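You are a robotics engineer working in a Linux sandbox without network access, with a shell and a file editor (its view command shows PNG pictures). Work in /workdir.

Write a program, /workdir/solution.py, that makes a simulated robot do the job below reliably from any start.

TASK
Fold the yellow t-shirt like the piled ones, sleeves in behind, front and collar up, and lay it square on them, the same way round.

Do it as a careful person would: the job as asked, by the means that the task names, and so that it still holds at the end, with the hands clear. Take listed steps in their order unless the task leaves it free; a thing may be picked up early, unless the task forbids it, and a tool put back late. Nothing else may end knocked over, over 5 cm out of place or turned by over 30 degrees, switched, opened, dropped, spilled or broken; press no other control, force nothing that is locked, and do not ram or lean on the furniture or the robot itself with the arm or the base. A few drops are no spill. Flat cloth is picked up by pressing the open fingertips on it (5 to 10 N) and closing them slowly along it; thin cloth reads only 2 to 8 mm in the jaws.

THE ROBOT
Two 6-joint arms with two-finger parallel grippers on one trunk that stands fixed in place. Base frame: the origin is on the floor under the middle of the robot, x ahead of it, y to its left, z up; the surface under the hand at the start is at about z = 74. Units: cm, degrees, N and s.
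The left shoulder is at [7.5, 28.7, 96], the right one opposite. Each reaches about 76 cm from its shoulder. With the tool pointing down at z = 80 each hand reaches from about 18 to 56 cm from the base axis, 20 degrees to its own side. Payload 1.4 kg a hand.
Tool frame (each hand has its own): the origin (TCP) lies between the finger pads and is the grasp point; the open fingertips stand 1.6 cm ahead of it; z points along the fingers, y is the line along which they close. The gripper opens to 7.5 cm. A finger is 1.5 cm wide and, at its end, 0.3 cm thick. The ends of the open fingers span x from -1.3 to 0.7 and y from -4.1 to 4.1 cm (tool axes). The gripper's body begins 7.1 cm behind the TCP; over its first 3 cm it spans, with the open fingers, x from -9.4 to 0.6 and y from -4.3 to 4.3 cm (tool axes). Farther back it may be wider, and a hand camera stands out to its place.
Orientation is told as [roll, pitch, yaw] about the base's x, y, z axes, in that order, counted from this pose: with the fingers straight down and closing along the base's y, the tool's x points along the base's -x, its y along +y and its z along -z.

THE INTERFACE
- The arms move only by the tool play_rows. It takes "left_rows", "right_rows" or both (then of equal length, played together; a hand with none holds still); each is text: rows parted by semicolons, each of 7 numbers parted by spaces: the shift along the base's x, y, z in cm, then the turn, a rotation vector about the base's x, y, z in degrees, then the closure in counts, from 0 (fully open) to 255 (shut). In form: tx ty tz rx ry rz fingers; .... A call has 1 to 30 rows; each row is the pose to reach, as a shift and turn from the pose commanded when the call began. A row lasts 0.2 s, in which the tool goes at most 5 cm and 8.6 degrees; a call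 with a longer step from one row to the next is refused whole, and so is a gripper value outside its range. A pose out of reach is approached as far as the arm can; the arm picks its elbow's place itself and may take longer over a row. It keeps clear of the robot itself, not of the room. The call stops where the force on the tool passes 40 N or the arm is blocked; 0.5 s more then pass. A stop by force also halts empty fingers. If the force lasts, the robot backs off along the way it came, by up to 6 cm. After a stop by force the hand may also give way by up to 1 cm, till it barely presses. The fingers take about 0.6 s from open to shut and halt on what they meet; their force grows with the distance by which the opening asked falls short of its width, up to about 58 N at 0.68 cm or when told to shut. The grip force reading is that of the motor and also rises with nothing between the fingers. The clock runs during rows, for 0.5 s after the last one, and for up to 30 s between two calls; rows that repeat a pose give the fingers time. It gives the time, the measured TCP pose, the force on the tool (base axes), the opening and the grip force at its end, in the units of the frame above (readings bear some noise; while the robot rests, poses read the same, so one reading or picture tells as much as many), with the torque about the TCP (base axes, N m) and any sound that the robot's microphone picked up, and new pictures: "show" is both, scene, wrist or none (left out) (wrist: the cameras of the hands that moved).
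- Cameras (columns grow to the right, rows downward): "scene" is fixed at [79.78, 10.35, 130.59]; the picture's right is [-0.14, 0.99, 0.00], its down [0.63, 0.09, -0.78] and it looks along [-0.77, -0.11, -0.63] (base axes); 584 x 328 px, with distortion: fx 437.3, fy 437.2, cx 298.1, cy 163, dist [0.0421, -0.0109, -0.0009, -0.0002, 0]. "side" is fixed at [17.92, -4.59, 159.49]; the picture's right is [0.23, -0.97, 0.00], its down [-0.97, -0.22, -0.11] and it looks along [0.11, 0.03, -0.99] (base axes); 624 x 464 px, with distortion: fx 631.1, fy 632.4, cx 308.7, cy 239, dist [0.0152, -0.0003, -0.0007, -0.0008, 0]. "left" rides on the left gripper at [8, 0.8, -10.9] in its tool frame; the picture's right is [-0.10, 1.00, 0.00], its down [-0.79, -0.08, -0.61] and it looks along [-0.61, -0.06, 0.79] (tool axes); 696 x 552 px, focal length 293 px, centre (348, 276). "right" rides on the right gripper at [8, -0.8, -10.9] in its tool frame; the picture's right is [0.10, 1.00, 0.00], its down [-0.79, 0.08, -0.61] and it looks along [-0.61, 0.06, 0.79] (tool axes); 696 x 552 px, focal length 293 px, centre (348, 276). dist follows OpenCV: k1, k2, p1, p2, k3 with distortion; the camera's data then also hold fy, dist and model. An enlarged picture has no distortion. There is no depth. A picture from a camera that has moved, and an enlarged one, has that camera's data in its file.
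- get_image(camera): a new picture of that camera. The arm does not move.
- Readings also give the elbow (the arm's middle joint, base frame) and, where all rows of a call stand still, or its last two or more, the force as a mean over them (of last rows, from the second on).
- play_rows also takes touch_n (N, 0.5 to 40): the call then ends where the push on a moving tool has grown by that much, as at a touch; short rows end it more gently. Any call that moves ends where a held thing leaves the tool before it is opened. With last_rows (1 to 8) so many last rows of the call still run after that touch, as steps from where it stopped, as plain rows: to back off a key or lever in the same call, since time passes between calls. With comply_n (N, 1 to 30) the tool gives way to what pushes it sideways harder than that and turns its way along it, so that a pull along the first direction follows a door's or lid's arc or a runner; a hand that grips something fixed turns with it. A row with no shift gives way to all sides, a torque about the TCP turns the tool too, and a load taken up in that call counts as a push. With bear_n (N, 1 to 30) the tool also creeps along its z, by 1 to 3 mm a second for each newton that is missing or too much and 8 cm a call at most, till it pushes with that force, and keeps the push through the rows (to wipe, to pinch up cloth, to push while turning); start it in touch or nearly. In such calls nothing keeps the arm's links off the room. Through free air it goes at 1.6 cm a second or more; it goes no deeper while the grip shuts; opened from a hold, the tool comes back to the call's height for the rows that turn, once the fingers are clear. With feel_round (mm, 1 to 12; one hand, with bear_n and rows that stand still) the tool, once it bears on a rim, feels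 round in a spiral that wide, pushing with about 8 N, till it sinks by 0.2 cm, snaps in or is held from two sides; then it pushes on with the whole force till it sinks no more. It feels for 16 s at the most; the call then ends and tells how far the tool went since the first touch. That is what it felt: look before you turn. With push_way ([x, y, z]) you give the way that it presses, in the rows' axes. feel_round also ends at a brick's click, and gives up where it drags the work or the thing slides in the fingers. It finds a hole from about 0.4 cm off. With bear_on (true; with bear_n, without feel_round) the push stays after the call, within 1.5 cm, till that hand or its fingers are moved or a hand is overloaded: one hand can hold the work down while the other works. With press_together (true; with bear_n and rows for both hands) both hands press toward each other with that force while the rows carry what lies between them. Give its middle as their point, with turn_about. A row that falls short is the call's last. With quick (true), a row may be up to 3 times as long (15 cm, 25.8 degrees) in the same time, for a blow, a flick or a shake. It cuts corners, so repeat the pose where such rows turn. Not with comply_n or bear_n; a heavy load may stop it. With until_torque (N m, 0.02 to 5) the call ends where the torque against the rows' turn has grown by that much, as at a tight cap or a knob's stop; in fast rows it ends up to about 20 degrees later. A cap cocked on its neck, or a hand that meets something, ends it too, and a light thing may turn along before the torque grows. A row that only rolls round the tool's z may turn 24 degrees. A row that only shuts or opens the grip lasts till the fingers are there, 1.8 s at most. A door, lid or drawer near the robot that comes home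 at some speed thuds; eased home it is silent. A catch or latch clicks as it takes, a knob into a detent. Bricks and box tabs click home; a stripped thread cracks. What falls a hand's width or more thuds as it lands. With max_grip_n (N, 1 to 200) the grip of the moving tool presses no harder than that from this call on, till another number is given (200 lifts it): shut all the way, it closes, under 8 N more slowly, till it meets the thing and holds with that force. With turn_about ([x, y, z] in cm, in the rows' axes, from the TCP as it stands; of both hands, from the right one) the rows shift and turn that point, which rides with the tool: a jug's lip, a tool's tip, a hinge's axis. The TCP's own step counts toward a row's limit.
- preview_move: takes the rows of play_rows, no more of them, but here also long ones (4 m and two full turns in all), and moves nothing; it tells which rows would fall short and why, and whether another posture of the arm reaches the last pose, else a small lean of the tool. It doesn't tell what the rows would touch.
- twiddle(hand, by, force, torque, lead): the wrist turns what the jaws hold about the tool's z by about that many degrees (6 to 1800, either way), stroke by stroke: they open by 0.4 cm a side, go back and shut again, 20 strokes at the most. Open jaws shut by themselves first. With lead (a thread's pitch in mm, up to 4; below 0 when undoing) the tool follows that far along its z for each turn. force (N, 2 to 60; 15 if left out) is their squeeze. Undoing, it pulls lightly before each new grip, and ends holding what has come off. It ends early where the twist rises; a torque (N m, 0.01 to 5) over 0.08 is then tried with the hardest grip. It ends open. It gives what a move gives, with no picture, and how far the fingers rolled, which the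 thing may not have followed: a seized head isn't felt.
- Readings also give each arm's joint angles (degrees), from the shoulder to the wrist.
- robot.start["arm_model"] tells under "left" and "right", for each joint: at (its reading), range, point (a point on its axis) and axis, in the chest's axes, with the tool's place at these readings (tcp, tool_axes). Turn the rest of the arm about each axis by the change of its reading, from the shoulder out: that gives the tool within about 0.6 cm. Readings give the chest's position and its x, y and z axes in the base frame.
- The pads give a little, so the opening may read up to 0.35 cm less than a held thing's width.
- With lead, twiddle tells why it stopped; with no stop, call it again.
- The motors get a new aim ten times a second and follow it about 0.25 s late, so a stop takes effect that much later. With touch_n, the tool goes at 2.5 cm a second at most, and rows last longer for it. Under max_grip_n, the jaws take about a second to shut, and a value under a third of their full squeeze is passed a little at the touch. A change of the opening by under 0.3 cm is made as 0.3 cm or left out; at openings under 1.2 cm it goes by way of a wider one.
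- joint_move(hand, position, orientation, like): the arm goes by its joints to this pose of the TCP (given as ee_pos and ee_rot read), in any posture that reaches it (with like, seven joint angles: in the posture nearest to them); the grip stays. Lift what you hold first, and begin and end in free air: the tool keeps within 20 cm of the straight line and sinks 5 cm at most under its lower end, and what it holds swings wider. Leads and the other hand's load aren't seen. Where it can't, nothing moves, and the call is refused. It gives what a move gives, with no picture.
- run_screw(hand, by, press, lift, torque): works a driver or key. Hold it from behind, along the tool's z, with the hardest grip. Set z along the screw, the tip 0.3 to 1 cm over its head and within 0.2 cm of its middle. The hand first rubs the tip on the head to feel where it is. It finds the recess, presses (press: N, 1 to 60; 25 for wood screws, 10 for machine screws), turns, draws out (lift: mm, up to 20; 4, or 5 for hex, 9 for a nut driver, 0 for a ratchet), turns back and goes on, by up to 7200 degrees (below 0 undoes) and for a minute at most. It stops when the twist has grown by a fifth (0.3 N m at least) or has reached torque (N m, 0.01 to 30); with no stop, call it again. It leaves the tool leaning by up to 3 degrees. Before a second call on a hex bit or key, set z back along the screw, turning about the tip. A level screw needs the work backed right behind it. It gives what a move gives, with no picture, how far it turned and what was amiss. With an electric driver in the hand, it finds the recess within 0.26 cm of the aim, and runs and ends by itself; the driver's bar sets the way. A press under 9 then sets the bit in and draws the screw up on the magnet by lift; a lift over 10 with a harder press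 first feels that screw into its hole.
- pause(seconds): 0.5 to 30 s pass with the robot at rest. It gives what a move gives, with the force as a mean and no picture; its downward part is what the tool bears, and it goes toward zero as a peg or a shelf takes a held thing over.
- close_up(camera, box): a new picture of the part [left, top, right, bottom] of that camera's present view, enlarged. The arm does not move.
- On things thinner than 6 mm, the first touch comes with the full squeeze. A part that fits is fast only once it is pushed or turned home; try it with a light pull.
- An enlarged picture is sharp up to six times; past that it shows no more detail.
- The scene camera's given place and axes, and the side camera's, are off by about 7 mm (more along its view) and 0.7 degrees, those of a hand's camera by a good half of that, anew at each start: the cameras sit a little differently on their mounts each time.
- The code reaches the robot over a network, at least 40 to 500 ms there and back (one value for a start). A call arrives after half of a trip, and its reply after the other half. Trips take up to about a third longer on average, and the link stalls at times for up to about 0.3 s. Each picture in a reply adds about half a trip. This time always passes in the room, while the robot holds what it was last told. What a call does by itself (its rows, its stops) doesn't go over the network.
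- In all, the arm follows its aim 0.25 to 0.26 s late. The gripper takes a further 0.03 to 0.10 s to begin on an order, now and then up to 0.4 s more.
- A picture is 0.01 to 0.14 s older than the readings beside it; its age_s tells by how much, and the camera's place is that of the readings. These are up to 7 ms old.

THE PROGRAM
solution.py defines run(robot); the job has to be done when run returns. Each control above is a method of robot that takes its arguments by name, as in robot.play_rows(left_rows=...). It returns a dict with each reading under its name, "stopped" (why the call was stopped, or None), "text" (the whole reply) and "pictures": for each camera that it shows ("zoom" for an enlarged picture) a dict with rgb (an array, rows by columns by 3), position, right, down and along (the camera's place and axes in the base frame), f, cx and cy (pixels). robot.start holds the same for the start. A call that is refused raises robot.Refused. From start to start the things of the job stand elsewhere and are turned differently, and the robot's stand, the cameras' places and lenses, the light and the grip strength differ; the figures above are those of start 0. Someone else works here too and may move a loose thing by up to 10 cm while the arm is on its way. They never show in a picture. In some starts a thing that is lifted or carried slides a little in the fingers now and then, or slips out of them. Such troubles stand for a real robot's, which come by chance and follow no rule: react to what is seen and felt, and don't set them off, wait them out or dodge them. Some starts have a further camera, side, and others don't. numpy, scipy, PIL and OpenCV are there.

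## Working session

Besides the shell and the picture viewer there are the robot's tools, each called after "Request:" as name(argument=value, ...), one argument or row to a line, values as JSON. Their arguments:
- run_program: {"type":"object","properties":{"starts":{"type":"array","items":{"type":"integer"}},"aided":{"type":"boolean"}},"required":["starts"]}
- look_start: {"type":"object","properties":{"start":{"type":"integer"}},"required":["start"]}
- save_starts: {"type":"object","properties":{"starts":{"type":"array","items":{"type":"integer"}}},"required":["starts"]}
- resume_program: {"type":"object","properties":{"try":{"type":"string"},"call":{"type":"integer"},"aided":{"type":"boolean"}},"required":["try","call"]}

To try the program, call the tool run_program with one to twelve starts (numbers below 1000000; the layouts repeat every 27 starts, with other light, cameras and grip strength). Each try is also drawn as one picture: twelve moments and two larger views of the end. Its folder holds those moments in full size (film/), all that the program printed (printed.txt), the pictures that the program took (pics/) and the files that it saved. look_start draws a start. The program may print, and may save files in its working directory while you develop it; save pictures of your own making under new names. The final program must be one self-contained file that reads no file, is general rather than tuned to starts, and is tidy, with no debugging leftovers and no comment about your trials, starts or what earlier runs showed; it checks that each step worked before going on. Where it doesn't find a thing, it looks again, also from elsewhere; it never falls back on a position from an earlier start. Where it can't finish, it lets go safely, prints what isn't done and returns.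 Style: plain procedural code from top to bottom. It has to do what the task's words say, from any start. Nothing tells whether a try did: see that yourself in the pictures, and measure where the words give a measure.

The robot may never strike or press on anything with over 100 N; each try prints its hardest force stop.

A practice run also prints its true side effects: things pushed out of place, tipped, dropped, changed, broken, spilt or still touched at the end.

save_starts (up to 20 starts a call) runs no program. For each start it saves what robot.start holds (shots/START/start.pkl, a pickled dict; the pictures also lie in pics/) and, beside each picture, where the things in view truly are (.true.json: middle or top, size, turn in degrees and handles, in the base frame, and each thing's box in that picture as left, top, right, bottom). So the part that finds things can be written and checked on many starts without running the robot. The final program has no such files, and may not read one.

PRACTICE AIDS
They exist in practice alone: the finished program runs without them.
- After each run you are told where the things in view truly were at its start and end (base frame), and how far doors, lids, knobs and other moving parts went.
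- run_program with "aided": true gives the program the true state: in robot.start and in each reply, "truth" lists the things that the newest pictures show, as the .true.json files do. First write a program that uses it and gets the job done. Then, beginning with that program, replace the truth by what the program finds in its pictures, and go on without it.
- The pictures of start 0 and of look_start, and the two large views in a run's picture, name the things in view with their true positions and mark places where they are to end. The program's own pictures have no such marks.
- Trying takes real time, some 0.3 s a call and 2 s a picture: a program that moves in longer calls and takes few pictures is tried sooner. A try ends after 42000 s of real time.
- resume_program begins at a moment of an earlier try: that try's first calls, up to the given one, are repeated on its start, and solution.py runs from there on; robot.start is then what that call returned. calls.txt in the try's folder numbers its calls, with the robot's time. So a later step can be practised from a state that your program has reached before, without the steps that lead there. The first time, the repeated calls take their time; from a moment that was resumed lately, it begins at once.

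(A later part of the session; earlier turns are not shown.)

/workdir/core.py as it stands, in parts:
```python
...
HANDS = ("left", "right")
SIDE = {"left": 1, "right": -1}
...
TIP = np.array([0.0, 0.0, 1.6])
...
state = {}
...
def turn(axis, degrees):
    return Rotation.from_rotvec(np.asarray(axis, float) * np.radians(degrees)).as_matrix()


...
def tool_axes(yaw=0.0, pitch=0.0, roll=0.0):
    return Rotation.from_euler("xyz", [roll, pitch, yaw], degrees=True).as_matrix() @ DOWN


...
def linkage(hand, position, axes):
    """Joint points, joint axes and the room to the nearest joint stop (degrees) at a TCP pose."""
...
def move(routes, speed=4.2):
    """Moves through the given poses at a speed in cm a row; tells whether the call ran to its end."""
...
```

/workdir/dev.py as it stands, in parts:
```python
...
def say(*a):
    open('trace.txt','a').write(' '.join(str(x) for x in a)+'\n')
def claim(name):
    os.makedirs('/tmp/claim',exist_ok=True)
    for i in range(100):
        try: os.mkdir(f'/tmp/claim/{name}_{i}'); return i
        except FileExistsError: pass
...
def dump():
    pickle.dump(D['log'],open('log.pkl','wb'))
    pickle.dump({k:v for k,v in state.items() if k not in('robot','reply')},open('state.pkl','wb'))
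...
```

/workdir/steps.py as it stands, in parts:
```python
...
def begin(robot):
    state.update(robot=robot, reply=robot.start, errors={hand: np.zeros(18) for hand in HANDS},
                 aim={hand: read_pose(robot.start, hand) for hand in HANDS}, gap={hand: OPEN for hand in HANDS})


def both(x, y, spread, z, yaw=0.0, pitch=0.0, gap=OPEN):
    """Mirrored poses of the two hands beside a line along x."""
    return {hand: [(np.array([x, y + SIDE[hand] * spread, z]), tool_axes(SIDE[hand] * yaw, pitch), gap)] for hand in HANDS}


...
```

Request:
run_program(
  starts=[0,27,54,81,18,126,153,14,41,3,30,57],
  aided=true,
)

```text
start 0: the program ran to its end; ended at 82 s after 85 calls; force stops 0; side effects: none; picture: runs/007_start0/film.png
truly, at the start (base frame, cm): yellow t-shirt middle [40.6, 5.2, 74.2], its own corners (two of the hem, then the upper outer ends) [[19.6, 19.6, 74.2], [20.6, -10.5, 74.2], [51.5, -17.4, 74.3], [49.9, 28.6, 74.3]], the middle of its top edge [58.6, 5.8, 74.2], 100% lying open; folded blue t-shirt middle [37.0, -39.2, 77.0], turned -66.0 degrees; folded red t-shirt middle [37.2, -38.2, 75.0], turned -68.0 degrees
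truly, at the end (base frame, cm): yellow t-shirt middle [40.6, 5.2, 74.2], its own corners (two of the hem, then the upper outer ends) [[19.6, 19.6, 74.2], [20.6, -10.5, 74.2], [51.5, -17.4, 74.3], [49.9, 28.6, 74.3]], the middle of its top edge [58.6, 5.8, 74.2], 100% lying open; folded red t-shirt middle [37.2, -38.2, 75.0], turned -68.0 degrees; folded blue t-shirt middle [37.0, -39.2, 77.0], turned -66.0 degrees
6 (5, 14, 5, 3, 30, 6.5, 6)
[0.0, 0.0] [0.0, 0.0] 0.0

start 27: the program ran to its end; ended at 96 s after 79 calls; force stops 0; side effects: none; picture: runs/007_start27/film.png
truly, at the start (base frame, cm): yellow t-shirt middle [40.6, 5.2, 74.2], its own corners (two of the hem, then the upper outer ends) [[19.6, 19.6, 74.2], [20.6, -10.5, 74.2], [51.5, -17.4, 74.3], [49.9, 28.6, 74.3]], the middle of its top edge [58.6, 5.8, 74.2], 100% lying open; folded blue t-shirt middle [37.0, -39.2, 77.0], turned -66.0 degrees; folded red t-shirt middle [37.2, -38.2, 75.0], turned -68.0 degrees; washing basket middle [46.8, 44.8, 77.5], turned -90.0 degrees
truly, at the end (base frame, cm): yellow t-shirt middle [42.7, -30.2, 79.2], its own corners (two of the hem, then the upper outer ends) [[43.2, -26.8, 75.0], [46.1, -26.8, 74.2], [40.8, -28.0, 74.1], [36.3, -28.1, 74.3]], the middle of its top edge [50.0, -28.7, 74.3], 18% lying open; folded blue t-shirt middle [37.0, -39.2, 77.0], turned -66.0 degrees; folded red t-shirt middle [37.2, -38.2, 75.0], turned -68.0 degrees; washing basket middle [46.8, 44.8, 77.5], turned -90.0 degrees
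9 (4, 17, 6, 1.5, 30, 5, 0)
[0.0, 0.0] [0.0, 0.0] 0.34

start 54: the program ran to its end; ended at 86 s after 79 calls; force stops 0; side effects: none; picture: runs/007_start54/film.png
truly, at the start (base frame, cm): yellow t-shirt middle [40.6, 5.2, 74.2], its own corners (two of the hem, then the upper outer ends) [[19.6, 19.6, 74.2], [20.6, -10.5, 74.2], [51.5, -17.4, 74.3], [49.9, 28.6, 74.3]], the middle of its top edge [58.6, 5.8, 74.2], 100% lying open; folded blue t-shirt middle [37.0, -39.2, 77.0], turned -66.0 degrees; washing basket middle [46.8, 44.8, 77.5], turned -90.0 degrees; folded red t-shirt middle [37.2, -38.2, 75.0], turned -68.0 degrees
truly, at the end (base frame, cm): yellow t-shirt middle [51.1, -31.4, 77.4], its own corners (two of the hem, then the upper outer ends) [[48.8, -35.2, 74.2], [54.6, -38.2, 74.1], [56.0, -27.5, 74.1], [50.1, -34.8, 74.1]], the middle of its top edge [50.9, -24.7, 74.2], 18% lying open; folded blue t-shirt middle [37.0, -39.2, 77.0], turned -66.0 degrees; folded red t-shirt middle [37.2, -38.2, 75.0], turned -68.0 degrees; washing basket middle [46.8, 44.8, 77.5], turned -90.0 degrees
8 (4, 17, 5, 3, 0, 4, 6)
[0.0, 0.0] [0.0, 0.0] 0.32

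start 81: the program ran to its end; ended at 99 s after 80 calls; force stops 0; side effects: none; picture: runs/007_start81/film.png
truly, at the start (base frame, cm): yellow t-shirt middle [40.6, 5.2, 74.2], its own corners (two of the hem, then the upper outer ends) [[19.6, 19.6, 74.2], [20.6, -10.5, 74.2], [51.5, -17.4, 74.3], [49.9, 28.6, 74.3]], the middle of its top edge [58.6, 5.8, 74.2], 100% lying open; folded blue t-shirt middle [37.0, -39.2, 77.0], turned -66.0 degrees; folded red t-shirt middle [37.2, -38.2, 75.0], turned -68.0 degrees
truly, at the end (base frame, cm): yellow t-shirt middle [49.7, -31.5, 77.8], its own corners (two of the hem, then the upper outer ends) [[46.2, -27.2, 74.2], [48.4, -35.7, 74.1], [55.2, -28.9, 74.1], [46.2, -27.5, 74.4]], the middle of its top edge [49.6, -30.3, 75.2], 18% lying open; folded blue t-shirt middle [37.0, -39.2, 77.0], turned -66.0 degrees; folded red t-shirt middle [37.2, -38.2, 75.0], turned -68.0 degrees; washing basket middle [46.8, 44.8, 77.5], turned -90.0 degrees
7 (5, 14, 5, 1.5, 0, 5, 3)
[0.0, 0.0] [0.0, 0.0] 0.37

start 18: the program ran to its end; ended at 95 s after 74 calls; force stops 0; side effects: none; picture: runs/007_start18/film.png
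truly, at the start (base frame, cm): yellow t-shirt middle [43.2, 5.8, 74.2], its own corners (two of the hem, then the upper outer ends) [[21.8, 19.7, 74.2], [23.6, -10.4, 74.2], [54.6, -16.5, 74.3], [51.9, 29.4, 74.3]], the middle of its top edge [61.2, 6.9, 74.2], 100% lying open; folded blue t-shirt middle [32.9, -37.8, 77.0], turned -72.0 degrees; folded red t-shirt middle [33.2, -36.7, 75.0], turned -74.0 degrees; washing basket middle [51.8, 49.8, 77.5], turned -90.0 degrees
truly, at the end (base frame, cm): yellow t-shirt middle [36.3, -36.5, 79.4], its own corners (two of the hem, then the upper outer ends) [[37.9, -24.9, 75.0], [42.9, -40.7, 78.4], [45.7, -39.1, 76.5], [43.7, -30.8, 74.1]], the middle of its top edge [43.4, -33.4, 78.0], 28% lying open; folded blue t-shirt middle [32.9, -37.8, 77.0], turned -72.0 degrees; folded red t-shirt middle [33.2, -36.7, 75.0], turned -74.0 degrees; washing basket middle [51.8, 49.8, 77.5], turned -90.0 degrees
2 (4, 14.5, 6, 0.7, 0, 5, 6)
[0.28, 0.28] [0.28, 0.32] 0.68

start 126: the program ran to its end; ended at 125 s after 80 calls; force stops 0; side effects: none; picture: runs/007_start126/film.png
truly, at the start (base frame, cm): yellow t-shirt middle [43.2, 5.8, 74.2], its own corners (two of the hem, then the upper outer ends) [[21.8, 19.7, 74.2], [23.6, -10.4, 74.2], [54.6, -16.5, 74.3], [51.9, 29.4, 74.3]], the middle of its top edge [61.2, 6.9, 74.2], 100% lying open; folded blue t-shirt middle [32.9, -37.8, 77.0], turned -72.0 degrees; folded red t-shirt middle [33.2, -36.7, 75.0], turned -74.0 degrees; washing basket middle [51.8, 49.8, 77.5], turned -90.0 degrees
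truly, at the end (base frame, cm): yellow t-shirt middle [41.3, 3.8, 74.6], its own corners (two of the hem, then the upper outer ends) [[20.4, 14.4, 74.4], [23.2, -9.2, 74.2], [54.0, -15.2, 74.1], [46.8, 23.5, 74.2]], the middle of its top edge [58.0, 2.8, 74.2], 79% lying open; folded blue t-shirt middle [32.9, -37.8, 77.0], turned -72.0 degrees; folded red t-shirt middle [33.2, -36.7, 75.0], turned -74.0 degrees; washing basket middle [51.8, 49.8, 77.5], turned -90.0 degrees
3 (4, 14.5, 6, 0.7, 30, 4, 3)
[0.0, 0.0] [0.17, 0.33] 0.0

start 153: the program ran to its end; ended at 115 s after 85 calls; force stops 0; side effects: none; picture: runs/007_start153/film.png
truly, at the start (base frame, cm): yellow t-shirt middle [43.2, 5.8, 74.2], its own corners (two of the hem, then the upper outer ends) [[21.8, 19.7, 74.2], [23.6, -10.4, 74.2], [54.6, -16.5, 74.3], [51.9, 29.4, 74.3]], the middle of its top edge [61.2, 6.9, 74.2], 100% lying open; folded blue t-shirt middle [32.9, -37.8, 77.0], turned -72.0 degrees; folded red t-shirt middle [33.2, -36.7, 75.0], turned -74.0 degrees; washing basket middle [51.8, 49.8, 77.5], turned -90.0 degrees
truly, at the end (base frame, cm): yellow t-shirt middle [43.8, 5.9, 74.2], its own corners (two of the hem, then the upper outer ends) [[22.4, 19.2, 74.2], [24.2, -7.7, 74.2], [54.9, -16.5, 74.2], [52.1, 29.3, 74.2]], the middle of its top edge [61.7, 6.9, 74.2], 100% lying open; folded blue t-shirt middle [32.9, -37.8, 77.0], turned -72.0 degrees; folded red t-shirt middle [33.2, -36.7, 75.0], turned -74.0 degrees; washing basket middle [51.8, 49.8, 77.5], turned -90.0 degrees
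4 (3.2, 15, 5, 3, 0, 5, 3)
[0.0, 0.0] [0.0, 0.0] 0.0

start 14: the program ran to its end; ended at 96 s after 75 calls; force stops 0; side effects: none; picture: runs/007_start14/film.png
truly, at the start (base frame, cm): yellow t-shirt middle [40.9, 3.6, 74.2], its own corners (two of the hem, then the upper outer ends) [[17.3, 13.1, 74.2], [24.8, -16.0, 74.2], [56.4, -16.1, 74.3], [44.9, 28.4, 74.3]], the middle of its top edge [58.3, 8.1, 74.2], 100% lying open; folded blue t-shirt middle [36.4, -40.0, 77.0], turned -117.0 degrees; folded red t-shirt middle [36.7, -39.8, 75.0], turned -120.0 degrees; washing basket middle [46.8, 44.8, 77.5], turned -90.0 degrees
truly, at the end (base frame, cm): yellow t-shirt middle [45.5, -40.3, 78.3], its own corners (two of the hem, then the upper outer ends) [[46.0, -32.8, 75.8], [44.4, -34.7, 78.4], [47.6, -41.2, 76.3], [56.3, -40.7, 77.1]], the middle of its top edge [45.4, -51.2, 74.2], 32% lying open; folded blue t-shirt middle [36.4, -40.0, 77.0], turned -117.0 degrees; folded red t-shirt middle [36.7, -39.8, 75.0], turned -120.0 degrees; washing basket middle [46.8, 44.8, 77.5], turned -90.0 degrees
11 (4, 14.5, 8, 1.5, 15, 6.5, 3)
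[0.0, 0.0] [0.0, 0.0] 0.17

start 41: the program ran to its end; ended at 102 s after 74 calls; force stops 0; side effects: none; picture: runs/007_start41/film.png
truly, at the start (base frame, cm): yellow t-shirt middle [40.9, 3.6, 74.2], its own corners (two of the hem, then the upper outer ends) [[17.3, 13.1, 74.2], [24.8, -16.1, 74.2], [56.4, -16.2, 74.3], [44.9, 28.4, 74.3]], the middle of its top edge [58.3, 8.1, 74.2], 100% lying open; folded blue t-shirt middle [36.4, -40.0, 77.0], turned -117.0 degrees; folded red t-shirt middle [36.6, -39.8, 75.0], turned -120.0 degrees; washing basket middle [46.8, 44.8, 77.5], turned -90.0 degrees
truly, at the end (base frame, cm): yellow t-shirt middle [39.5, -40.7, 79.4], its own corners (two of the hem, then the upper outer ends) [[50.0, -42.2, 75.3], [48.2, -43.4, 74.7], [45.6, -47.2, 76.8], [50.5, -41.5, 77.6]], the middle of its top edge [39.2, -45.7, 79.4], 27% lying open; folded blue t-shirt middle [36.4, -40.0, 77.0], turned -117.0 degrees; folded red t-shirt middle [36.6, -39.8, 75.0], turned -120.0 degrees; washing basket middle [46.8, 44.8, 77.5], turned -90.0 degrees
5 (3.2, 15, 6, 0.7, 30, 5, 3)
[0.0, 0.0] [0.0, 0.0] 0.35

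start 3: the program ran to its end; ended at 115 s after 75 calls; force stops 0; side effects: none; picture: runs/007_start3/film.png
truly, at the start (base frame, cm): yellow t-shirt middle [38.9, 0.1, 74.2], its own corners (two of the hem, then the upper outer ends) [[17.7, 14.1, 74.2], [19.2, -15.9, 74.2], [50.1, -22.3, 74.3], [47.8, 23.6, 74.3]], the middle of its top edge [56.9, 1.0, 74.2], 100% lying open; folded blue t-shirt middle [38.0, -43.0, 77.0], turned -62.0 degrees; folded red t-shirt middle [38.1, -42.2, 75.0], turned -65.0 degrees
truly, at the end (base frame, cm): yellow t-shirt middle [39.3, -2.1, 74.6], its own corners (two of the hem, then the upper outer ends) [[18.6, -1.5, 74.2], [20.2, -13.6, 74.2], [50.9, -18.8, 74.2], [48.3, 1.5, 74.1]], the middle of its top edge [56.5, 3.0, 74.9], 65% lying open; folded blue t-shirt middle [38.0, -43.0, 77.0], turned -62.0 degrees; folded red t-shirt middle [38.1, -42.2, 75.0], turned -65.0 degrees; washing basket middle [51.8, 39.8, 77.5], turned -90.0 degrees
0 (4, 14.5, 5, 3, 0, 5, 3)
[0.0, 0.0] [0.32, 0.27] 0.0

start 30: the program ran to its end; ended at 94 s after 74 calls; force stops 0; side effects: none; picture: runs/007_start30/film.png
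truly, at the start (base frame, cm): yellow t-shirt middle [38.9, 0.1, 74.2], its own corners (two of the hem, then the upper outer ends) [[17.7, 14.1, 74.2], [19.2, -15.9, 74.2], [50.1, -22.3, 74.3], [47.8, 23.6, 74.3]], the middle of its top edge [56.9, 1.0, 74.2], 100% lying open; folded blue t-shirt middle [38.0, -43.0, 77.0], turned -62.0 degrees; folded red t-shirt middle [38.1, -42.2, 75.0], turned -65.0 degrees; washing basket middle [51.8, 39.8, 77.5], turned -90.0 degrees
truly, at the end (base frame, cm): yellow t-shirt middle [38.7, -4.0, 74.7], its own corners (two of the hem, then the upper outer ends) [[18.4, -2.4, 74.2], [18.6, -14.2, 74.3], [49.3, -21.6, 74.2], [49.8, 1.0, 74.1]], the middle of its top edge [55.8, 1.1, 74.2], 65% lying open; folded blue t-shirt middle [38.0, -43.0, 77.0], turned -62.0 degrees; folded red t-shirt middle [38.1, -42.2, 75.0], turned -65.0 degrees; washing basket middle [51.8, 39.8, 77.5], turned -90.0 degrees
10 (4, 12.5, 5, 1.5, 30, 5, 3)
[0.0, 0.0] [0.31, 0.31] 0.0

start 57: the program ran to its end; ended at 96 s after 74 calls; force stops 0; side effects: none; picture: runs/007_start57/film.png
truly, at the start (base frame, cm): yellow t-shirt middle [38.9, 0.1, 74.2], its own corners (two of the hem, then the upper outer ends) [[17.7, 14.1, 74.2], [19.2, -15.9, 74.2], [50.1, -22.3, 74.3], [47.8, 23.6, 74.3]], the middle of its top edge [56.9, 1.0, 74.2], 100% lying open; folded blue t-shirt middle [38.0, -43.0, 77.0], turned -62.0 degrees; folded red t-shirt middle [38.1, -42.2, 75.0], turned -65.0 degrees
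truly, at the end (base frame, cm): yellow t-shirt middle [39.2, -41.2, 79.1], its own corners (two of the hem, then the upper outer ends) [[35.8, -32.7, 74.2], [44.9, -36.6, 78.2], [48.9, -41.1, 75.3], [42.6, -28.3, 74.2]], the middle of its top edge [46.4, -37.4, 78.7], 34% lying open; folded blue t-shirt middle [38.0, -43.0, 77.0], turned -62.0 degrees; washing basket middle [51.8, 39.8, 77.5], turned -90.0 degrees
1 (4, 14.5, 5, 3, 30, 6.5, 3)
[0.0, 0.0] [0.0, 0.0] 0.4
```

```bash
cd /workdir; for s in 0 27 18 3; do echo == $s; grep -E "^frame" runs/007_start$s/trace.txt; grep -A3 -E "\[(pinch1|hover1)\]" runs/007_start$s/trace.txt | grep -v "^--" | cut -c1-190 | head -14; done; python3 sheet.py 4 400 7:0,27,18,3 apex1 left,right,scene
```

```text
== 0
frame [20.03  4.25  1.6 ] worst 0.07351740962507926
#10 [hover1] play_rows n=11 t=15.7 real=31
    l tip=[43.52  4.46 88.92] rot=[1.0, -20.5, -0.4] F=[-3.9, 3.4, -1.6] gap=5.8 g=0.1
    r tip=[25.59 -5.75 87.38] rot=[0.7, 10.8, 2.0] F=[-1.2, -1.3, 1.1] gap=5.8 g=0.0
    ! left hand out of reach, approached as far as the arm can: row 7 (row 7: the arm would meet the other arm; short by 3.1 cm and 3.0 degrees)
#11 [hover1] pause n=0 t=16.9 real=33
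    l tip=[43.53  4.46 88.92] rot=[1.0, -20.5, -0.4] F=[-3.93, 3.57, -0.63] gap=5.8 g=0.1
    r tip=[25.59 -5.75 87.38] rot=[0.7, 10.8, 2.0] F=[-0.93, -1.46, 0.89] gap=5.8 g=0.1
#12 [pinch1] play_rows n=10 t=17.9 real=35
    l tip=[43.96  4.17 88.19] rot=[1.2, -20.9, -0.5] F=[-3.0, 3.0, 0.0] gap=5.0 g=0.1
    r tip=[25.09 -5.82 85.83] rot=[0.6, 11.6, 2.5] F=[-1.0, -0.1, 1.5] gap=5.0 g=0.1
    ! left hand out of reach, approached as far as the arm can: row 2 (row 2: the arm would meet the other arm; short by 1.7 cm and 1.0 degrees)
#13 [pinch1] pause n=0 t=19.0 real=36
    l tip=[43.99  4.15 88.2 ] rot=[1.2, -20.9, -0.5] F=[-3.41, 3.42, -0.37] gap=5.0 g=0.1
    r tip=[25.12 -5.68 85.7 ] rot=[0.9, 11.7, 2.6] F=[-1.63, -1.64, 1.1] gap=5.0 g=0.0
== 27
frame [ 19.99   4.31 361.83] worst 0.0970958007257989
#10 [hover1] play_rows n=10 t=15.0 real=33
    l tip=[25.75  5.69 89.82] rot=[0.5, 7.1, -0.6] F=[-2.4, 2.4, 0.0] gap=5.33 g=0.1
    r tip=[43.57 -5.08 88.45] rot=[0.2, -21.9, 2.6] F=[-2.4, -1.3, 0.2] gap=5.3 g=0.0
    ! left hand out of reach, approached as far as the arm can: row 6 (row 6: the arm would meet the other arm; short by 2.5 cm and 1.0 degrees)
#11 [hover1] pause n=0 t=16.1 real=35
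    l tip=[25.78  5.65 89.81] rot=[0.5, 7.1, -0.4] F=[-2.92, 2.73, -0.51] gap=5.33 g=0.1
    r tip=[44.05 -4.89 88.55] rot=[0.5, -22.9, 2.8] F=[-2.57, -1.59, 0.17] gap=5.3 g=0.2
#12 [pinch1] play_rows n=10 t=17.1 real=36 STOP=stopped in row 2 (left hand): the arm was blocked (arm near the other arm); the commanded pose is now the measured one
    l tip=[25.81  5.5  89.6 ] rot=[0.6, 7.3, -0.2] F=[2.8, -1.7, -0.9] gap=4.03 g=0.1
    r tip=[44.14 -4.88 88.32] rot=[0.5, -23.1, 2.8] F=[-0.7, 0.1, -1.6] gap=4.0 g=0.0
#13 [pinch1] pause n=0 t=18.3 real=38
    l tip=[25.81  5.5  89.61] rot=[0.6, 7.3, -0.2] F=[2.28, -1.79, -0.32] gap=4.03 g=0.1
    r tip=[44.15 -4.87 88.34] rot=[0.5, -23.1, 2.8] F=[-0.47, -0.58, -1.87] gap=4.0 g=0.0
#14 [pinch1] play_rows n=3 t=19.6 real=40
== 18
frame [22.63  5.39  2.65] worst 0.18241973883380957
#10 [hover1] play_rows n=12 t=15.2 real=37
    l tip=[48.29  4.5  86.87] rot=[2.6, -22.2, 0.0] F=[-0.9, 1.4, 1.7] gap=4.7 g=0.1
    r tip=[27.03 -4.36 85.17] rot=[1.8, 8.4, 5.4] F=[-2.5, -1.0, 0.2] gap=4.7 g=0.1
    ! left hand out of reach, approached as far as the arm can: row 9 (row 9: the arm would meet the other arm; short by 4.0 cm and 3.0 degrees)
#11 [hover1] pause n=0 t=16.2 real=39
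    l tip=[48.35  4.51 86.89] rot=[2.6, -22.4, 0.0] F=[-2.19, 2.42, 0.59] gap=4.7 g=0.1
    r tip=[27.1  -4.27 85.12] rot=[2.1, 8.5, 5.6] F=[-3.66, -2.32, 0.54] gap=4.7 g=0.0
#12 [pinch1] play_rows n=9 t=18.9 real=48
    l tip=[56.78 -2.68 74.88] rot=[3.2, -32.9, 0.4] F=[-0.8, -0.1, 2.0] gap=4.0 g=0.1
    r tip=[25.98 -3.83 74.61] rot=[2.8, 10.8, 7.7] F=[-0.1, 0.2, 1.7] gap=4.0 g=0.0
#13 [pinch1] play_rows n=3 t=20.0 real=64
    l tip=[57.09 -2.62 74.66] rot=[3.6, -33.9, 0.6] F=[-2.8, 2.08, 7.06] gap=4.0 g=0.1
    r tip=[25.86 -3.81 74.28] rot=[3.1, 11.3, 7.8] F=[0.7, -1.14, 9.06] gap=4.0 g=0.1
#14 [pinch1] play_rows n=7 t=23.0 real=122
== 3
frame [18.47 -1.37  3.19] worst 0.09381739991202015
#10 [hover1] play_rows n=11 t=18.5 real=40 STOP=stopped in row 8 (right hand): the arm was blocked (forearm on the other arm); the commanded pose is now the measured one
    l tip=[42.87 -0.67 88.33] rot=[0.2, -21.6, 1.2] F=[5.2, -2.9, 0.5] gap=5.2 g=0.0
    r tip=[ 24.25 -11.99  88.3 ] rot=[-2.6, 12.9, -0.1] F=[-2.1, -0.9, -1.3] gap=5.13 g=0.0
    ! left hand out of reach, approached as far as the arm can: row 7 (row 7: the arm would meet the other arm; short by 1.0 cm and 1.0 degrees)
#11 [hover1] pause n=0 t=19.9 real=42
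    l tip=[42.84 -0.67 88.34] rot=[0.1, -21.6, 1.2] F=[4.64, -3.55, 0.56] gap=5.2 g=0.1
    r tip=[ 24.17 -12.02  88.38] rot=[-2.8, 13.1, -0.1] F=[-1.66, -1.25, -1.46] gap=5.13 g=0.2
#12 [pinch1] play_rows n=10 t=21.1 real=44
    l tip=[42.99 -0.88 86.9 ] rot=[0.9, -21.1, 0.9] F=[-4.2, 6.7, -0.9] gap=4.0 g=0.2
    r tip=[ 23.83 -12.15  87.05] rot=[-3.2, 13.9, -0.2] F=[0.3, -2.5, 1.0] gap=4.03 g=0.1
    ! left hand out of reach, approached as far as the arm can: row 2 (row 2: the arm would meet the other arm; short by 0.5 cm and 0.0 degrees)
#13 [pinch1] pause n=0 t=22.5 real=47
    l tip=[43.29 -1.16 87.01] rot=[0.3, -21.8, 1.1] F=[-3.17, 6.02, -0.44] gap=4.0 g=0.1
    r tip=[ 23.84 -12.09  86.96] rot=[-3.1, 13.9, -0.1] F=[-0.82, -2.22, 1.29] gap=4.03 g=0.1
```

```bash
cd /workdir; grep -E "!|STOP|^after|located|^half" runs/007_start18/trace.txt | cut -c1-260; python3 sheet.py 4 460 7:18 apex1,after1,apex2,after2,apex3,over3,laid3,after3 scene 0,0,1,1 v.png; python3 sheet.py 4 460 7:18 apex1,laid1,after1,apex2,laid2,after2 left,right 0,0,1,.75 v2.png
```

```text
    ! left hand out of reach, approached as far as the arm can: row 9 (row 9: the arm would meet the other arm; short by 4.0 cm and 3.0 degrees)
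    ! right hand out of reach, approached as far as the arm can: row 7 (row 7: the arm would meet the other arm; short by 2.2 cm and 1.0 degrees)
    ! left hand out of reach, approached as far as the arm can: row 4 (row 4: the arm is stretched; short by 0.5 cm and 0.0 degrees)
    ! left hand out of reach, approached as far as the arm can: row 2 (row 2: the arm can't take that pose from this posture; short by 1.2 cm and 1.0 degrees)
#27 [after1] play_rows n=15 t=36.8 real=313 STOP=stopped in row 5 (left hand): the arm was blocked (forearm on the other arm); the commanded pose is now the measured one
    ! right hand out of reach, approached as far as the arm can: row 4 (row 4: the arm would meet the other arm; short by 1.5 cm and 5.0 degrees)
located [22.37 -2.24  8.15] [0.62 1.65]
after1 {'centre': [42.0, 3.4, 74.5], 'corners': [[19.7, 12.6, 74.6], [24.8, -11.7, 74.8], [61.8, 0.1, 74.4], [47.2, 26.5, 74.4]], 'top_z': 76.1, 'own_corners': [[19.7, 12.6, 74.6], [23.5, -7.5, 74.2], [53.7, -8.7, 74.1], [48.3, 25.9, 74.3]], 'lies_open': 0.84,
    ! right hand out of reach, approached as far as the arm can: row 8 (row 8: the arm would meet the other arm; short by 1.5 cm and 0.0 degrees)
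    ! right hand out of reach, approached as far as the arm can: row 2 (row 2: the arm would meet the other arm; short by 1.0 cm and 3.0 degrees)
located [22.28 -1.9   8.44] [0.41 1.07]
after2 {'centre': [42.7, 1.3, 74.8], 'corners': [[22.1, 6.5, 75.3], [24.4, -10.3, 74.7], [59.6, -4.2, 74.8], [57.7, 11.7, 74.2]], 'top_z': 77.2, 'own_corners': [[22.4, 2.3, 74.2], [23.7, -7.1, 74.2], [53.4, -8.7, 74.1], [50.3, 5.0, 74.1]], 'lies_open': 0.54, '
half (np.float64(-5.886505269034757), -90, 0)
    ! right hand out of reach, approached as far as the arm can: row 2 (row 2: the arm would meet the other arm; short by 0.6 cm and 4.0 degrees)
after3 {'centre': [36.3, -36.5, 79.4], 'corners': [[25.1, -36.3, 79.9], [33.2, -48.1, 80.3], [44.9, -43.4, 80.3], [37.9, -24.9, 75.0]], 'top_z': 83.3, 'own_corners': [[37.9, -24.9, 75.0], [42.9, -40.7, 78.4], [45.7, -39.1, 76.5], [43.7, -30.8, 74.1]], 'lies_op
```

View /workdir/v.png

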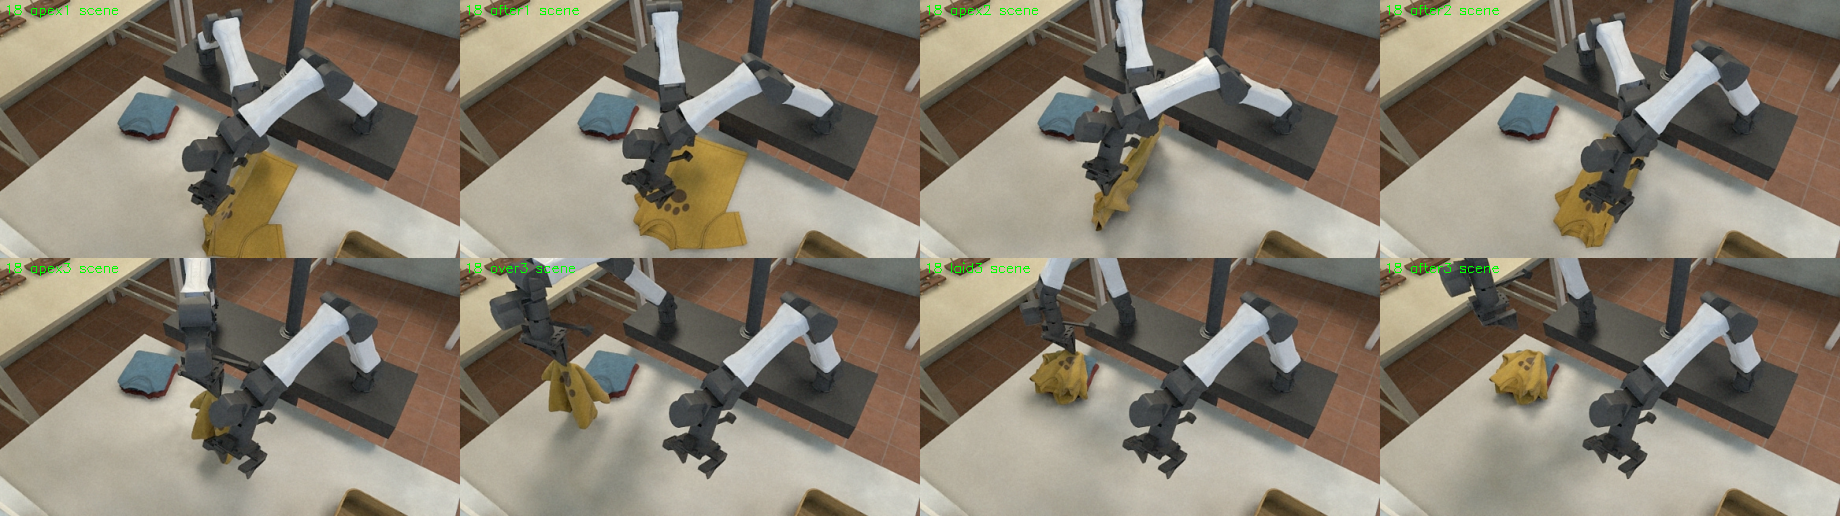

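View /workdir/v2.png

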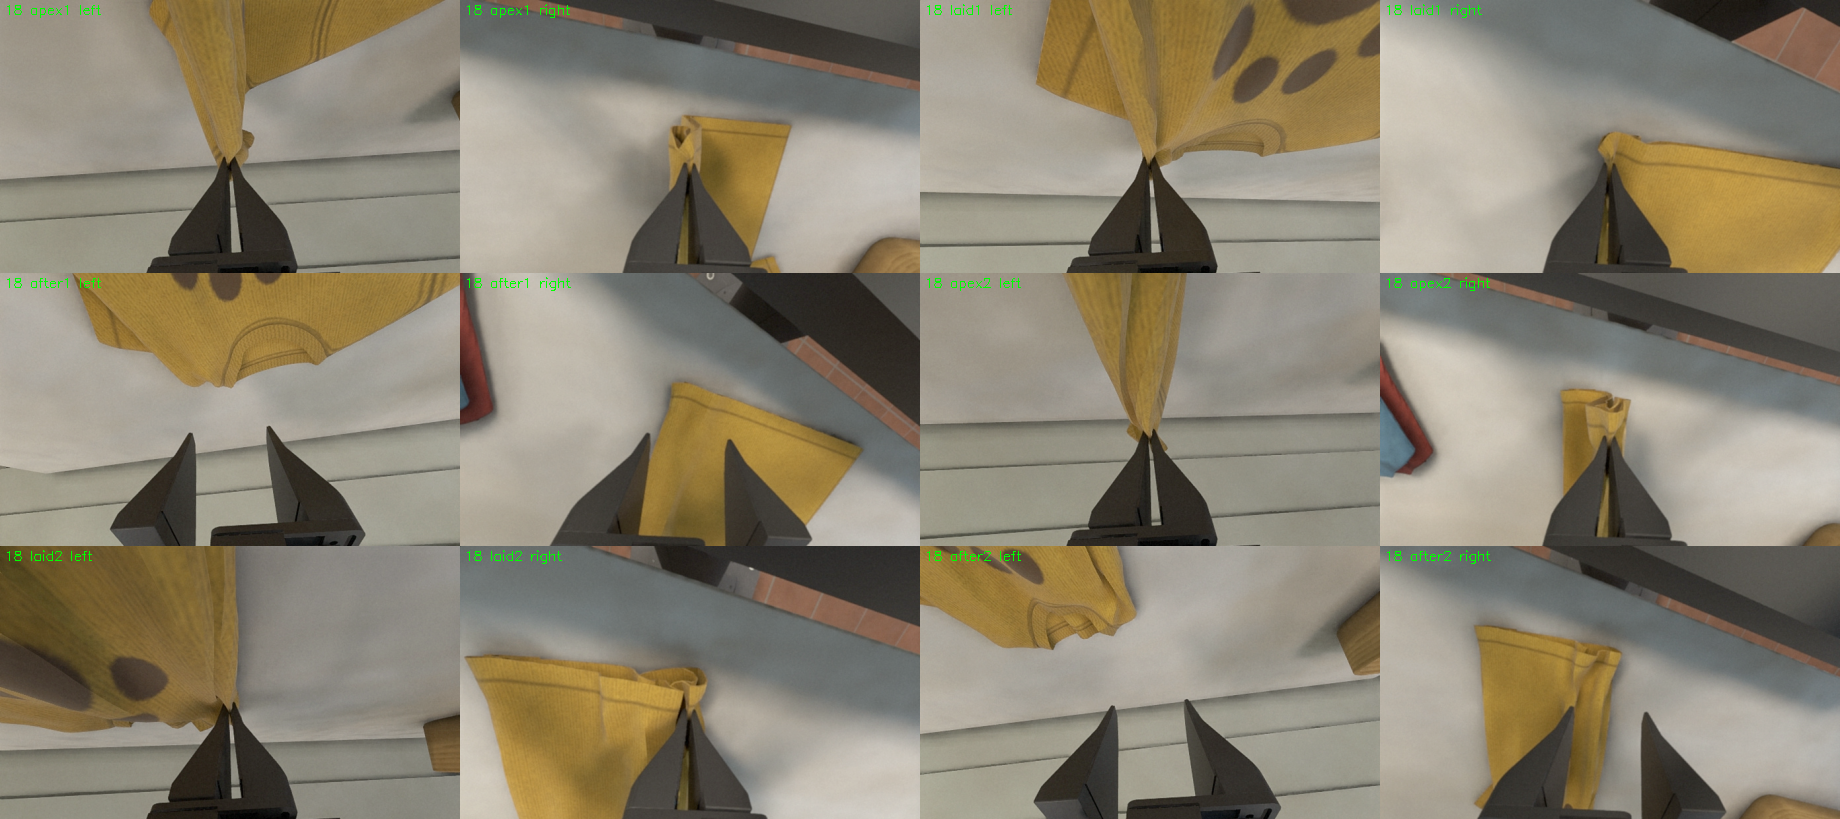

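```bash
cd /workdir; for s in 3 30; do grep -E "!|STOP|^after2|\[(apex2|laid2)\] play" runs/007_start$s/trace.txt | cut -c1-200 | tail -9; done; python3 sheet.py 4 460 7:3,30 apex2,laid2,after2,after3 left,right,scene 0,0,1,.8 v.png
```

```text
#37 [apex2] play_rows n=9 t=60.7 real=301
    ! left hand out of reach, approached as far as the arm can: row 9 (row 9: the arm would meet the other arm; short by 0.3 cm and 0.0 degrees)
#41 [laid2] play_rows n=12 t=65.8 real=459
#46 [after2] play_rows n=13 t=72.8 real=552 STOP=stopped in row 6 (right hand): the arm was blocked (forearm on the other arm); the commanded pose is now the measured one
after2 {'centre': [39.3, -2.1, 74.6], 'corners': [[18.7, 6.2, 74.3], [20.2, -13.6, 74.2], [50.9, -18.8, 74.2], [56.9, 5.8, 75.8]], 'top_z': 76.6, 'own_corners': [[18.6, -1.5, 74.2], [20.2, -13.6, 74.2
    ! right hand out of reach, approached as far as the arm can: row 15 (row 15: joint 6 at its end (1 is at the shoulder); short by 0.6 cm and 6.0 degrees)
    ! right hand out of reach, approached as far as the arm can: row 1 (row 1: joint 6 at its end (1 is at the shoulder); short by 0.6 cm and 1.0 degrees)
    ! right hand out of reach, approached as far as the arm can: row 2 (row 2: joint 6 at its end (1 is at the shoulder); short by 1.8 cm and 2.0 degrees)
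    ! right hand out of reach, approached as far as the arm can: row 1 (row 1: joint 6 at its end (1 is at the shoulder); short by 0.8 cm and 2.0 degrees)
    ! left hand out of reach, approached as far as the arm can: row 11 (row 11: the arm would meet the other arm; short by 1.3 cm and 5.0 degrees)
#36 [apex2] play_rows n=8 t=51.6 real=290
#40 [laid2] play_rows n=10 t=55.0 real=396
    ! right hand out of reach, approached as far as the arm can: row 4 (row 4: the arm would meet the other arm; short by 2.0 cm and 6.0 degrees)
after2 {'centre': [38.7, -4.0, 74.7], 'corners': [[18.3, 3.6, 75.2], [18.6, -14.2, 74.3], [49.3, -21.6, 74.2], [57.0, 5.1, 75.3]], 'top_z': 76.6, 'own_corners': [[18.4, -2.4, 74.2], [18.6, -14.2, 74.3
    ! right hand out of reach, approached as far as the arm can: row 16 (row 16: joint 6 at its end (1 is at the shoulder); short by 0.6 cm and 8.0 degrees)
    ! right hand out of reach, approached as far as the arm can: row 1 (row 1: joint 6 at its end (1 is at the shoulder); short by 0.7 cm and 1.0 degrees)
    ! right hand out of reach, approached as far as the arm can: row 2 (row 2: joint 6 at its end (1 is at the shoulder); short by 1.8 cm and 2.0 degrees)
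    ! right hand out of reach, approached as far as the arm can: row 1 (row 1: joint 6 at its end (1 is at the shoulder); short by 0.9 cm and 2.0 degrees)
```

View /workdir/v.png

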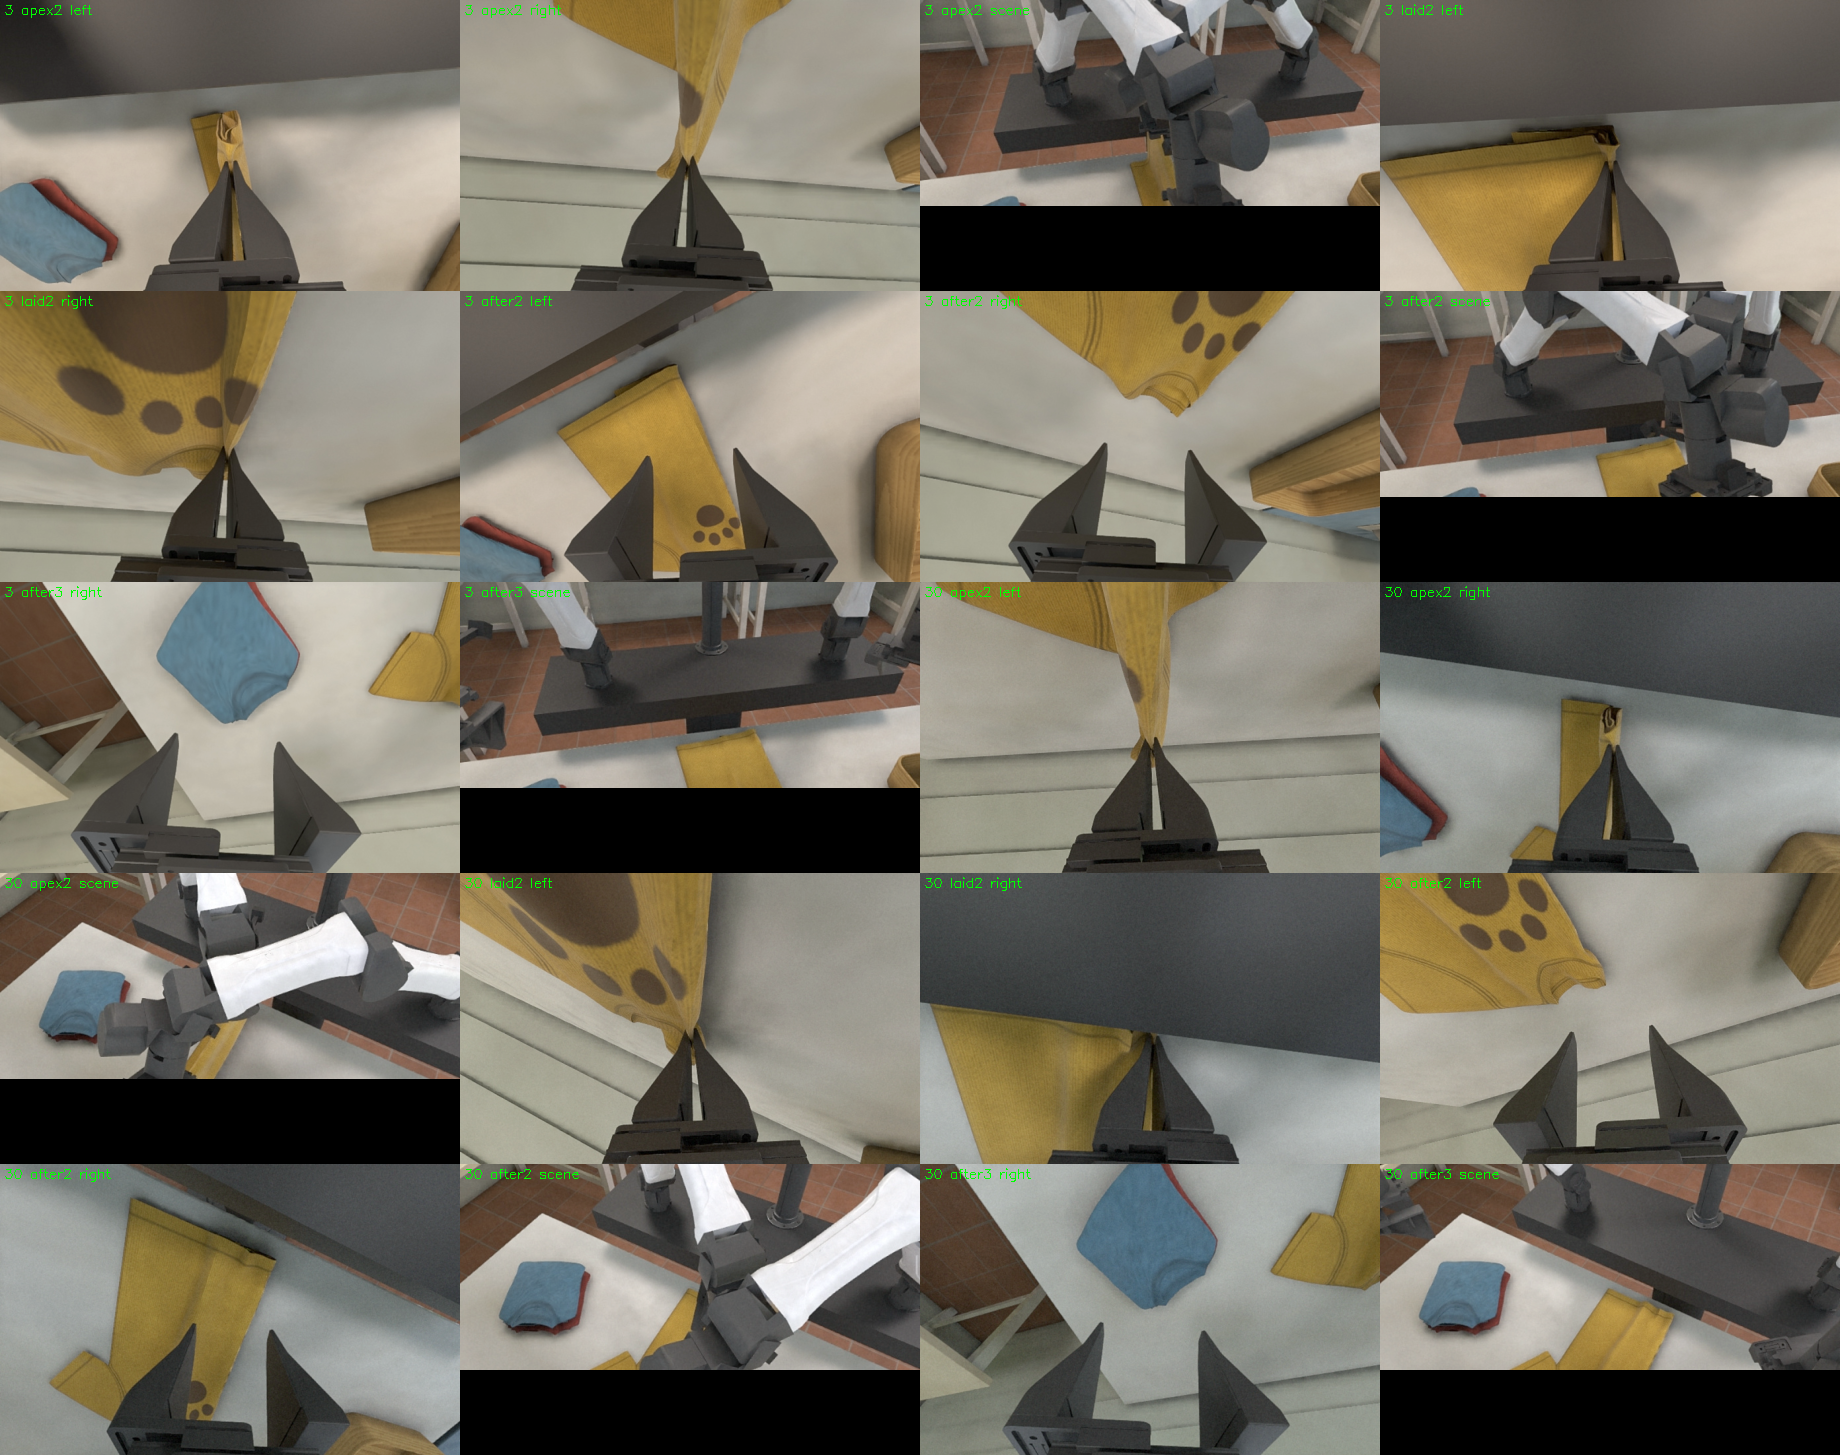

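```bash
cd /workdir; cat > solution.py <<'E'
import sys; sys.path.insert(0,'/workdir')
from steps import *
from dev import *
import re
def run(robot):
    k=claim('c'); rng=np.random.default_rng(k); begin(robot)
    move(both(30,0,24,90)); aim=state['aim']; out=[]; t0=time.time()
    def ok(h,p,A): return linkage(h,p-A@TIP,A)[2]>3
    while time.time()-t0<240 and len(out)<400:
        side=rng.random()<.25
        if side:
            x=rng.uniform(28,56); y=rng.uniform(-15,10); z=rng.uniform(74.5,95); hd=rng.uniform(-15,25); r=rng.uniform(-10,30)
            A={h:turn(Z,hd)@turn(Y,-r)@tool_axes(-SIDE[h]*90,-rng.uniform(10,45)) for h in HANDS}
            lat=turn(Z,hd)@Y; c=np.array([x,y,z])
            P=[{h:c+SIDE[h]*lat*d for h in HANDS} for d in np.linspace(16,1,26)]
        else:
            y=rng.uniform(-15,15); z=rng.uniform(74.5,90); hd=rng.uniform(-15,15); xn=rng.uniform(21,34)
            A={'left':turn(Z,hd)@turn(X,rng.uniform(-35,20))@tool_axes(0,rng.uniform(-45,-10)),'right':turn(Z,hd)@turn(X,rng.uniform(-20,35))@tool_axes(0,rng.uniform(-10,25))}
            n=np.array([xn,y,z]); f=n+turn(Z,hd)@X*rng.uniform(24,34)
            P=[{'left':f+Y*d*.5,'right':n-Y*d} for d in np.linspace(16,-9,26)]
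        good=[all(ok(h,p[h],A[h]) for h in HANDS) for p in P]
        if not all(good[:14]): continue
        P=P[:(good+[False]).index(False)]
        rows={h+'_rows':';'.join(' '.join('%.3f'%v for v in np.r_[p[h]-A[h]@TIP-aim[h][0],Rotation.from_matrix(A[h]@aim[h][1].T).as_rotvec(degrees=True)])+' 150' for p in P) for h in HANDS}
        try: r=robot.preview_move(**rows)
        except robot.Refused as e: say('refused',e); continue
        if len(out)<4: say({k:v for k,v in r.items() if k!='pictures'})
        out.append((side,P,A,r['text']))
    pickle.dump(out,open('prev.pkl','wb')); print(len(out))
E
```

```text
(no output)
```

Request:
run_program(
  starts=[0,27,54],
  aided=true,
)

```text
start 0: the program ran to its end; ended at 57 s after 401 calls; force stops 0; side effects: none; picture: runs/008_start0/film.png
truly, at the start (base frame, cm): yellow t-shirt middle [40.6, 5.2, 74.2], its own corners (two of the hem, then the upper outer ends) [[19.6, 19.6, 74.2], [20.6, -10.5, 74.2], [51.5, -17.4, 74.3], [49.9, 28.6, 74.3]], the middle of its top edge [58.6, 5.8, 74.2], 100% lying open; folded blue t-shirt middle [37.0, -39.2, 77.0], turned -66.0 degrees; folded red t-shirt middle [37.2, -38.2, 75.0], turned -68.0 degrees
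truly, at the end (base frame, cm): yellow t-shirt middle [40.6, 5.2, 74.2], its own corners (two of the hem, then the upper outer ends) [[19.6, 19.6, 74.2], [20.6, -10.5, 74.2], [51.5, -17.4, 74.3], [49.9, 28.6, 74.3]], the middle of its top edge [58.6, 5.8, 74.2], 100% lying open; folded blue t-shirt middle [37.0, -39.2, 77.0], turned -66.0 degrees; folded red t-shirt middle [37.2, -38.2, 75.0], turned -68.0 degrees; washing basket middle [46.8, 44.8, 77.5], turned -90.0 degrees
400

start 27: the program ran to its end; ended at 68 s after 401 calls; force stops 0; side effects: none; picture: runs/008_start27/film.png
truly, at the start (base frame, cm): yellow t-shirt middle [40.6, 5.2, 74.2], its own corners (two of the hem, then the upper outer ends) [[19.6, 19.6, 74.2], [20.6, -10.5, 74.2], [51.5, -17.4, 74.3], [49.9, 28.6, 74.3]], the middle of its top edge [58.6, 5.8, 74.2], 100% lying open; folded blue t-shirt middle [37.0, -39.2, 77.0], turned -66.0 degrees; folded red t-shirt middle [37.2, -38.2, 75.0], turned -68.0 degrees; washing basket middle [46.8, 44.8, 77.5], turned -90.0 degrees
truly, at the end (base frame, cm): yellow t-shirt middle [40.6, 5.2, 74.2], its own corners (two of the hem, then the upper outer ends) [[19.6, 19.6, 74.2], [20.6, -10.5, 74.2], [51.5, -17.4, 74.3], [49.9, 28.6, 74.3]], the middle of its top edge [58.6, 5.8, 74.2], 100% lying open; folded blue t-shirt middle [37.0, -39.2, 77.0], turned -66.0 degrees; folded red t-shirt middle [37.2, -38.2, 75.0], turned -68.0 degrees; washing basket middle [46.8, 44.8, 77.5], turned -90.0 degrees
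400

start 54: the program ran to its end; ended at 37 s after 401 calls; force stops 0; side effects: none; picture: runs/008_start54/film.png
truly, at the start (base frame, cm): yellow t-shirt middle [40.6, 5.2, 74.2], its own corners (two of the hem, then the upper outer ends) [[19.6, 19.6, 74.2], [20.6, -10.5, 74.2], [51.5, -17.4, 74.3], [49.9, 28.6, 74.3]], the middle of its top edge [58.6, 5.8, 74.2], 100% lying open; folded blue t-shirt middle [37.0, -39.2, 77.0], turned -66.0 degrees; washing basket middle [46.8, 44.8, 77.5], turned -90.0 degrees; folded red t-shirt middle [37.2, -38.2, 75.0], turned -68.0 degrees
truly, at the end (base frame, cm): yellow t-shirt middle [40.6, 5.2, 74.2], its own corners (two of the hem, then the upper outer ends) [[19.6, 19.6, 74.2], [20.6, -10.5, 74.2], [51.5, -17.4, 74.3], [49.9, 28.6, 74.3]], the middle of its top edge [58.6, 5.8, 74.2], 100% lying open; folded blue t-shirt middle [37.0, -39.2, 77.0], turned -66.0 degrees; folded red t-shirt middle [37.2, -38.2, 75.0], turned -68.0 degrees; washing basket middle [46.8, 44.8, 77.5], turned -90.0 degrees
400
```

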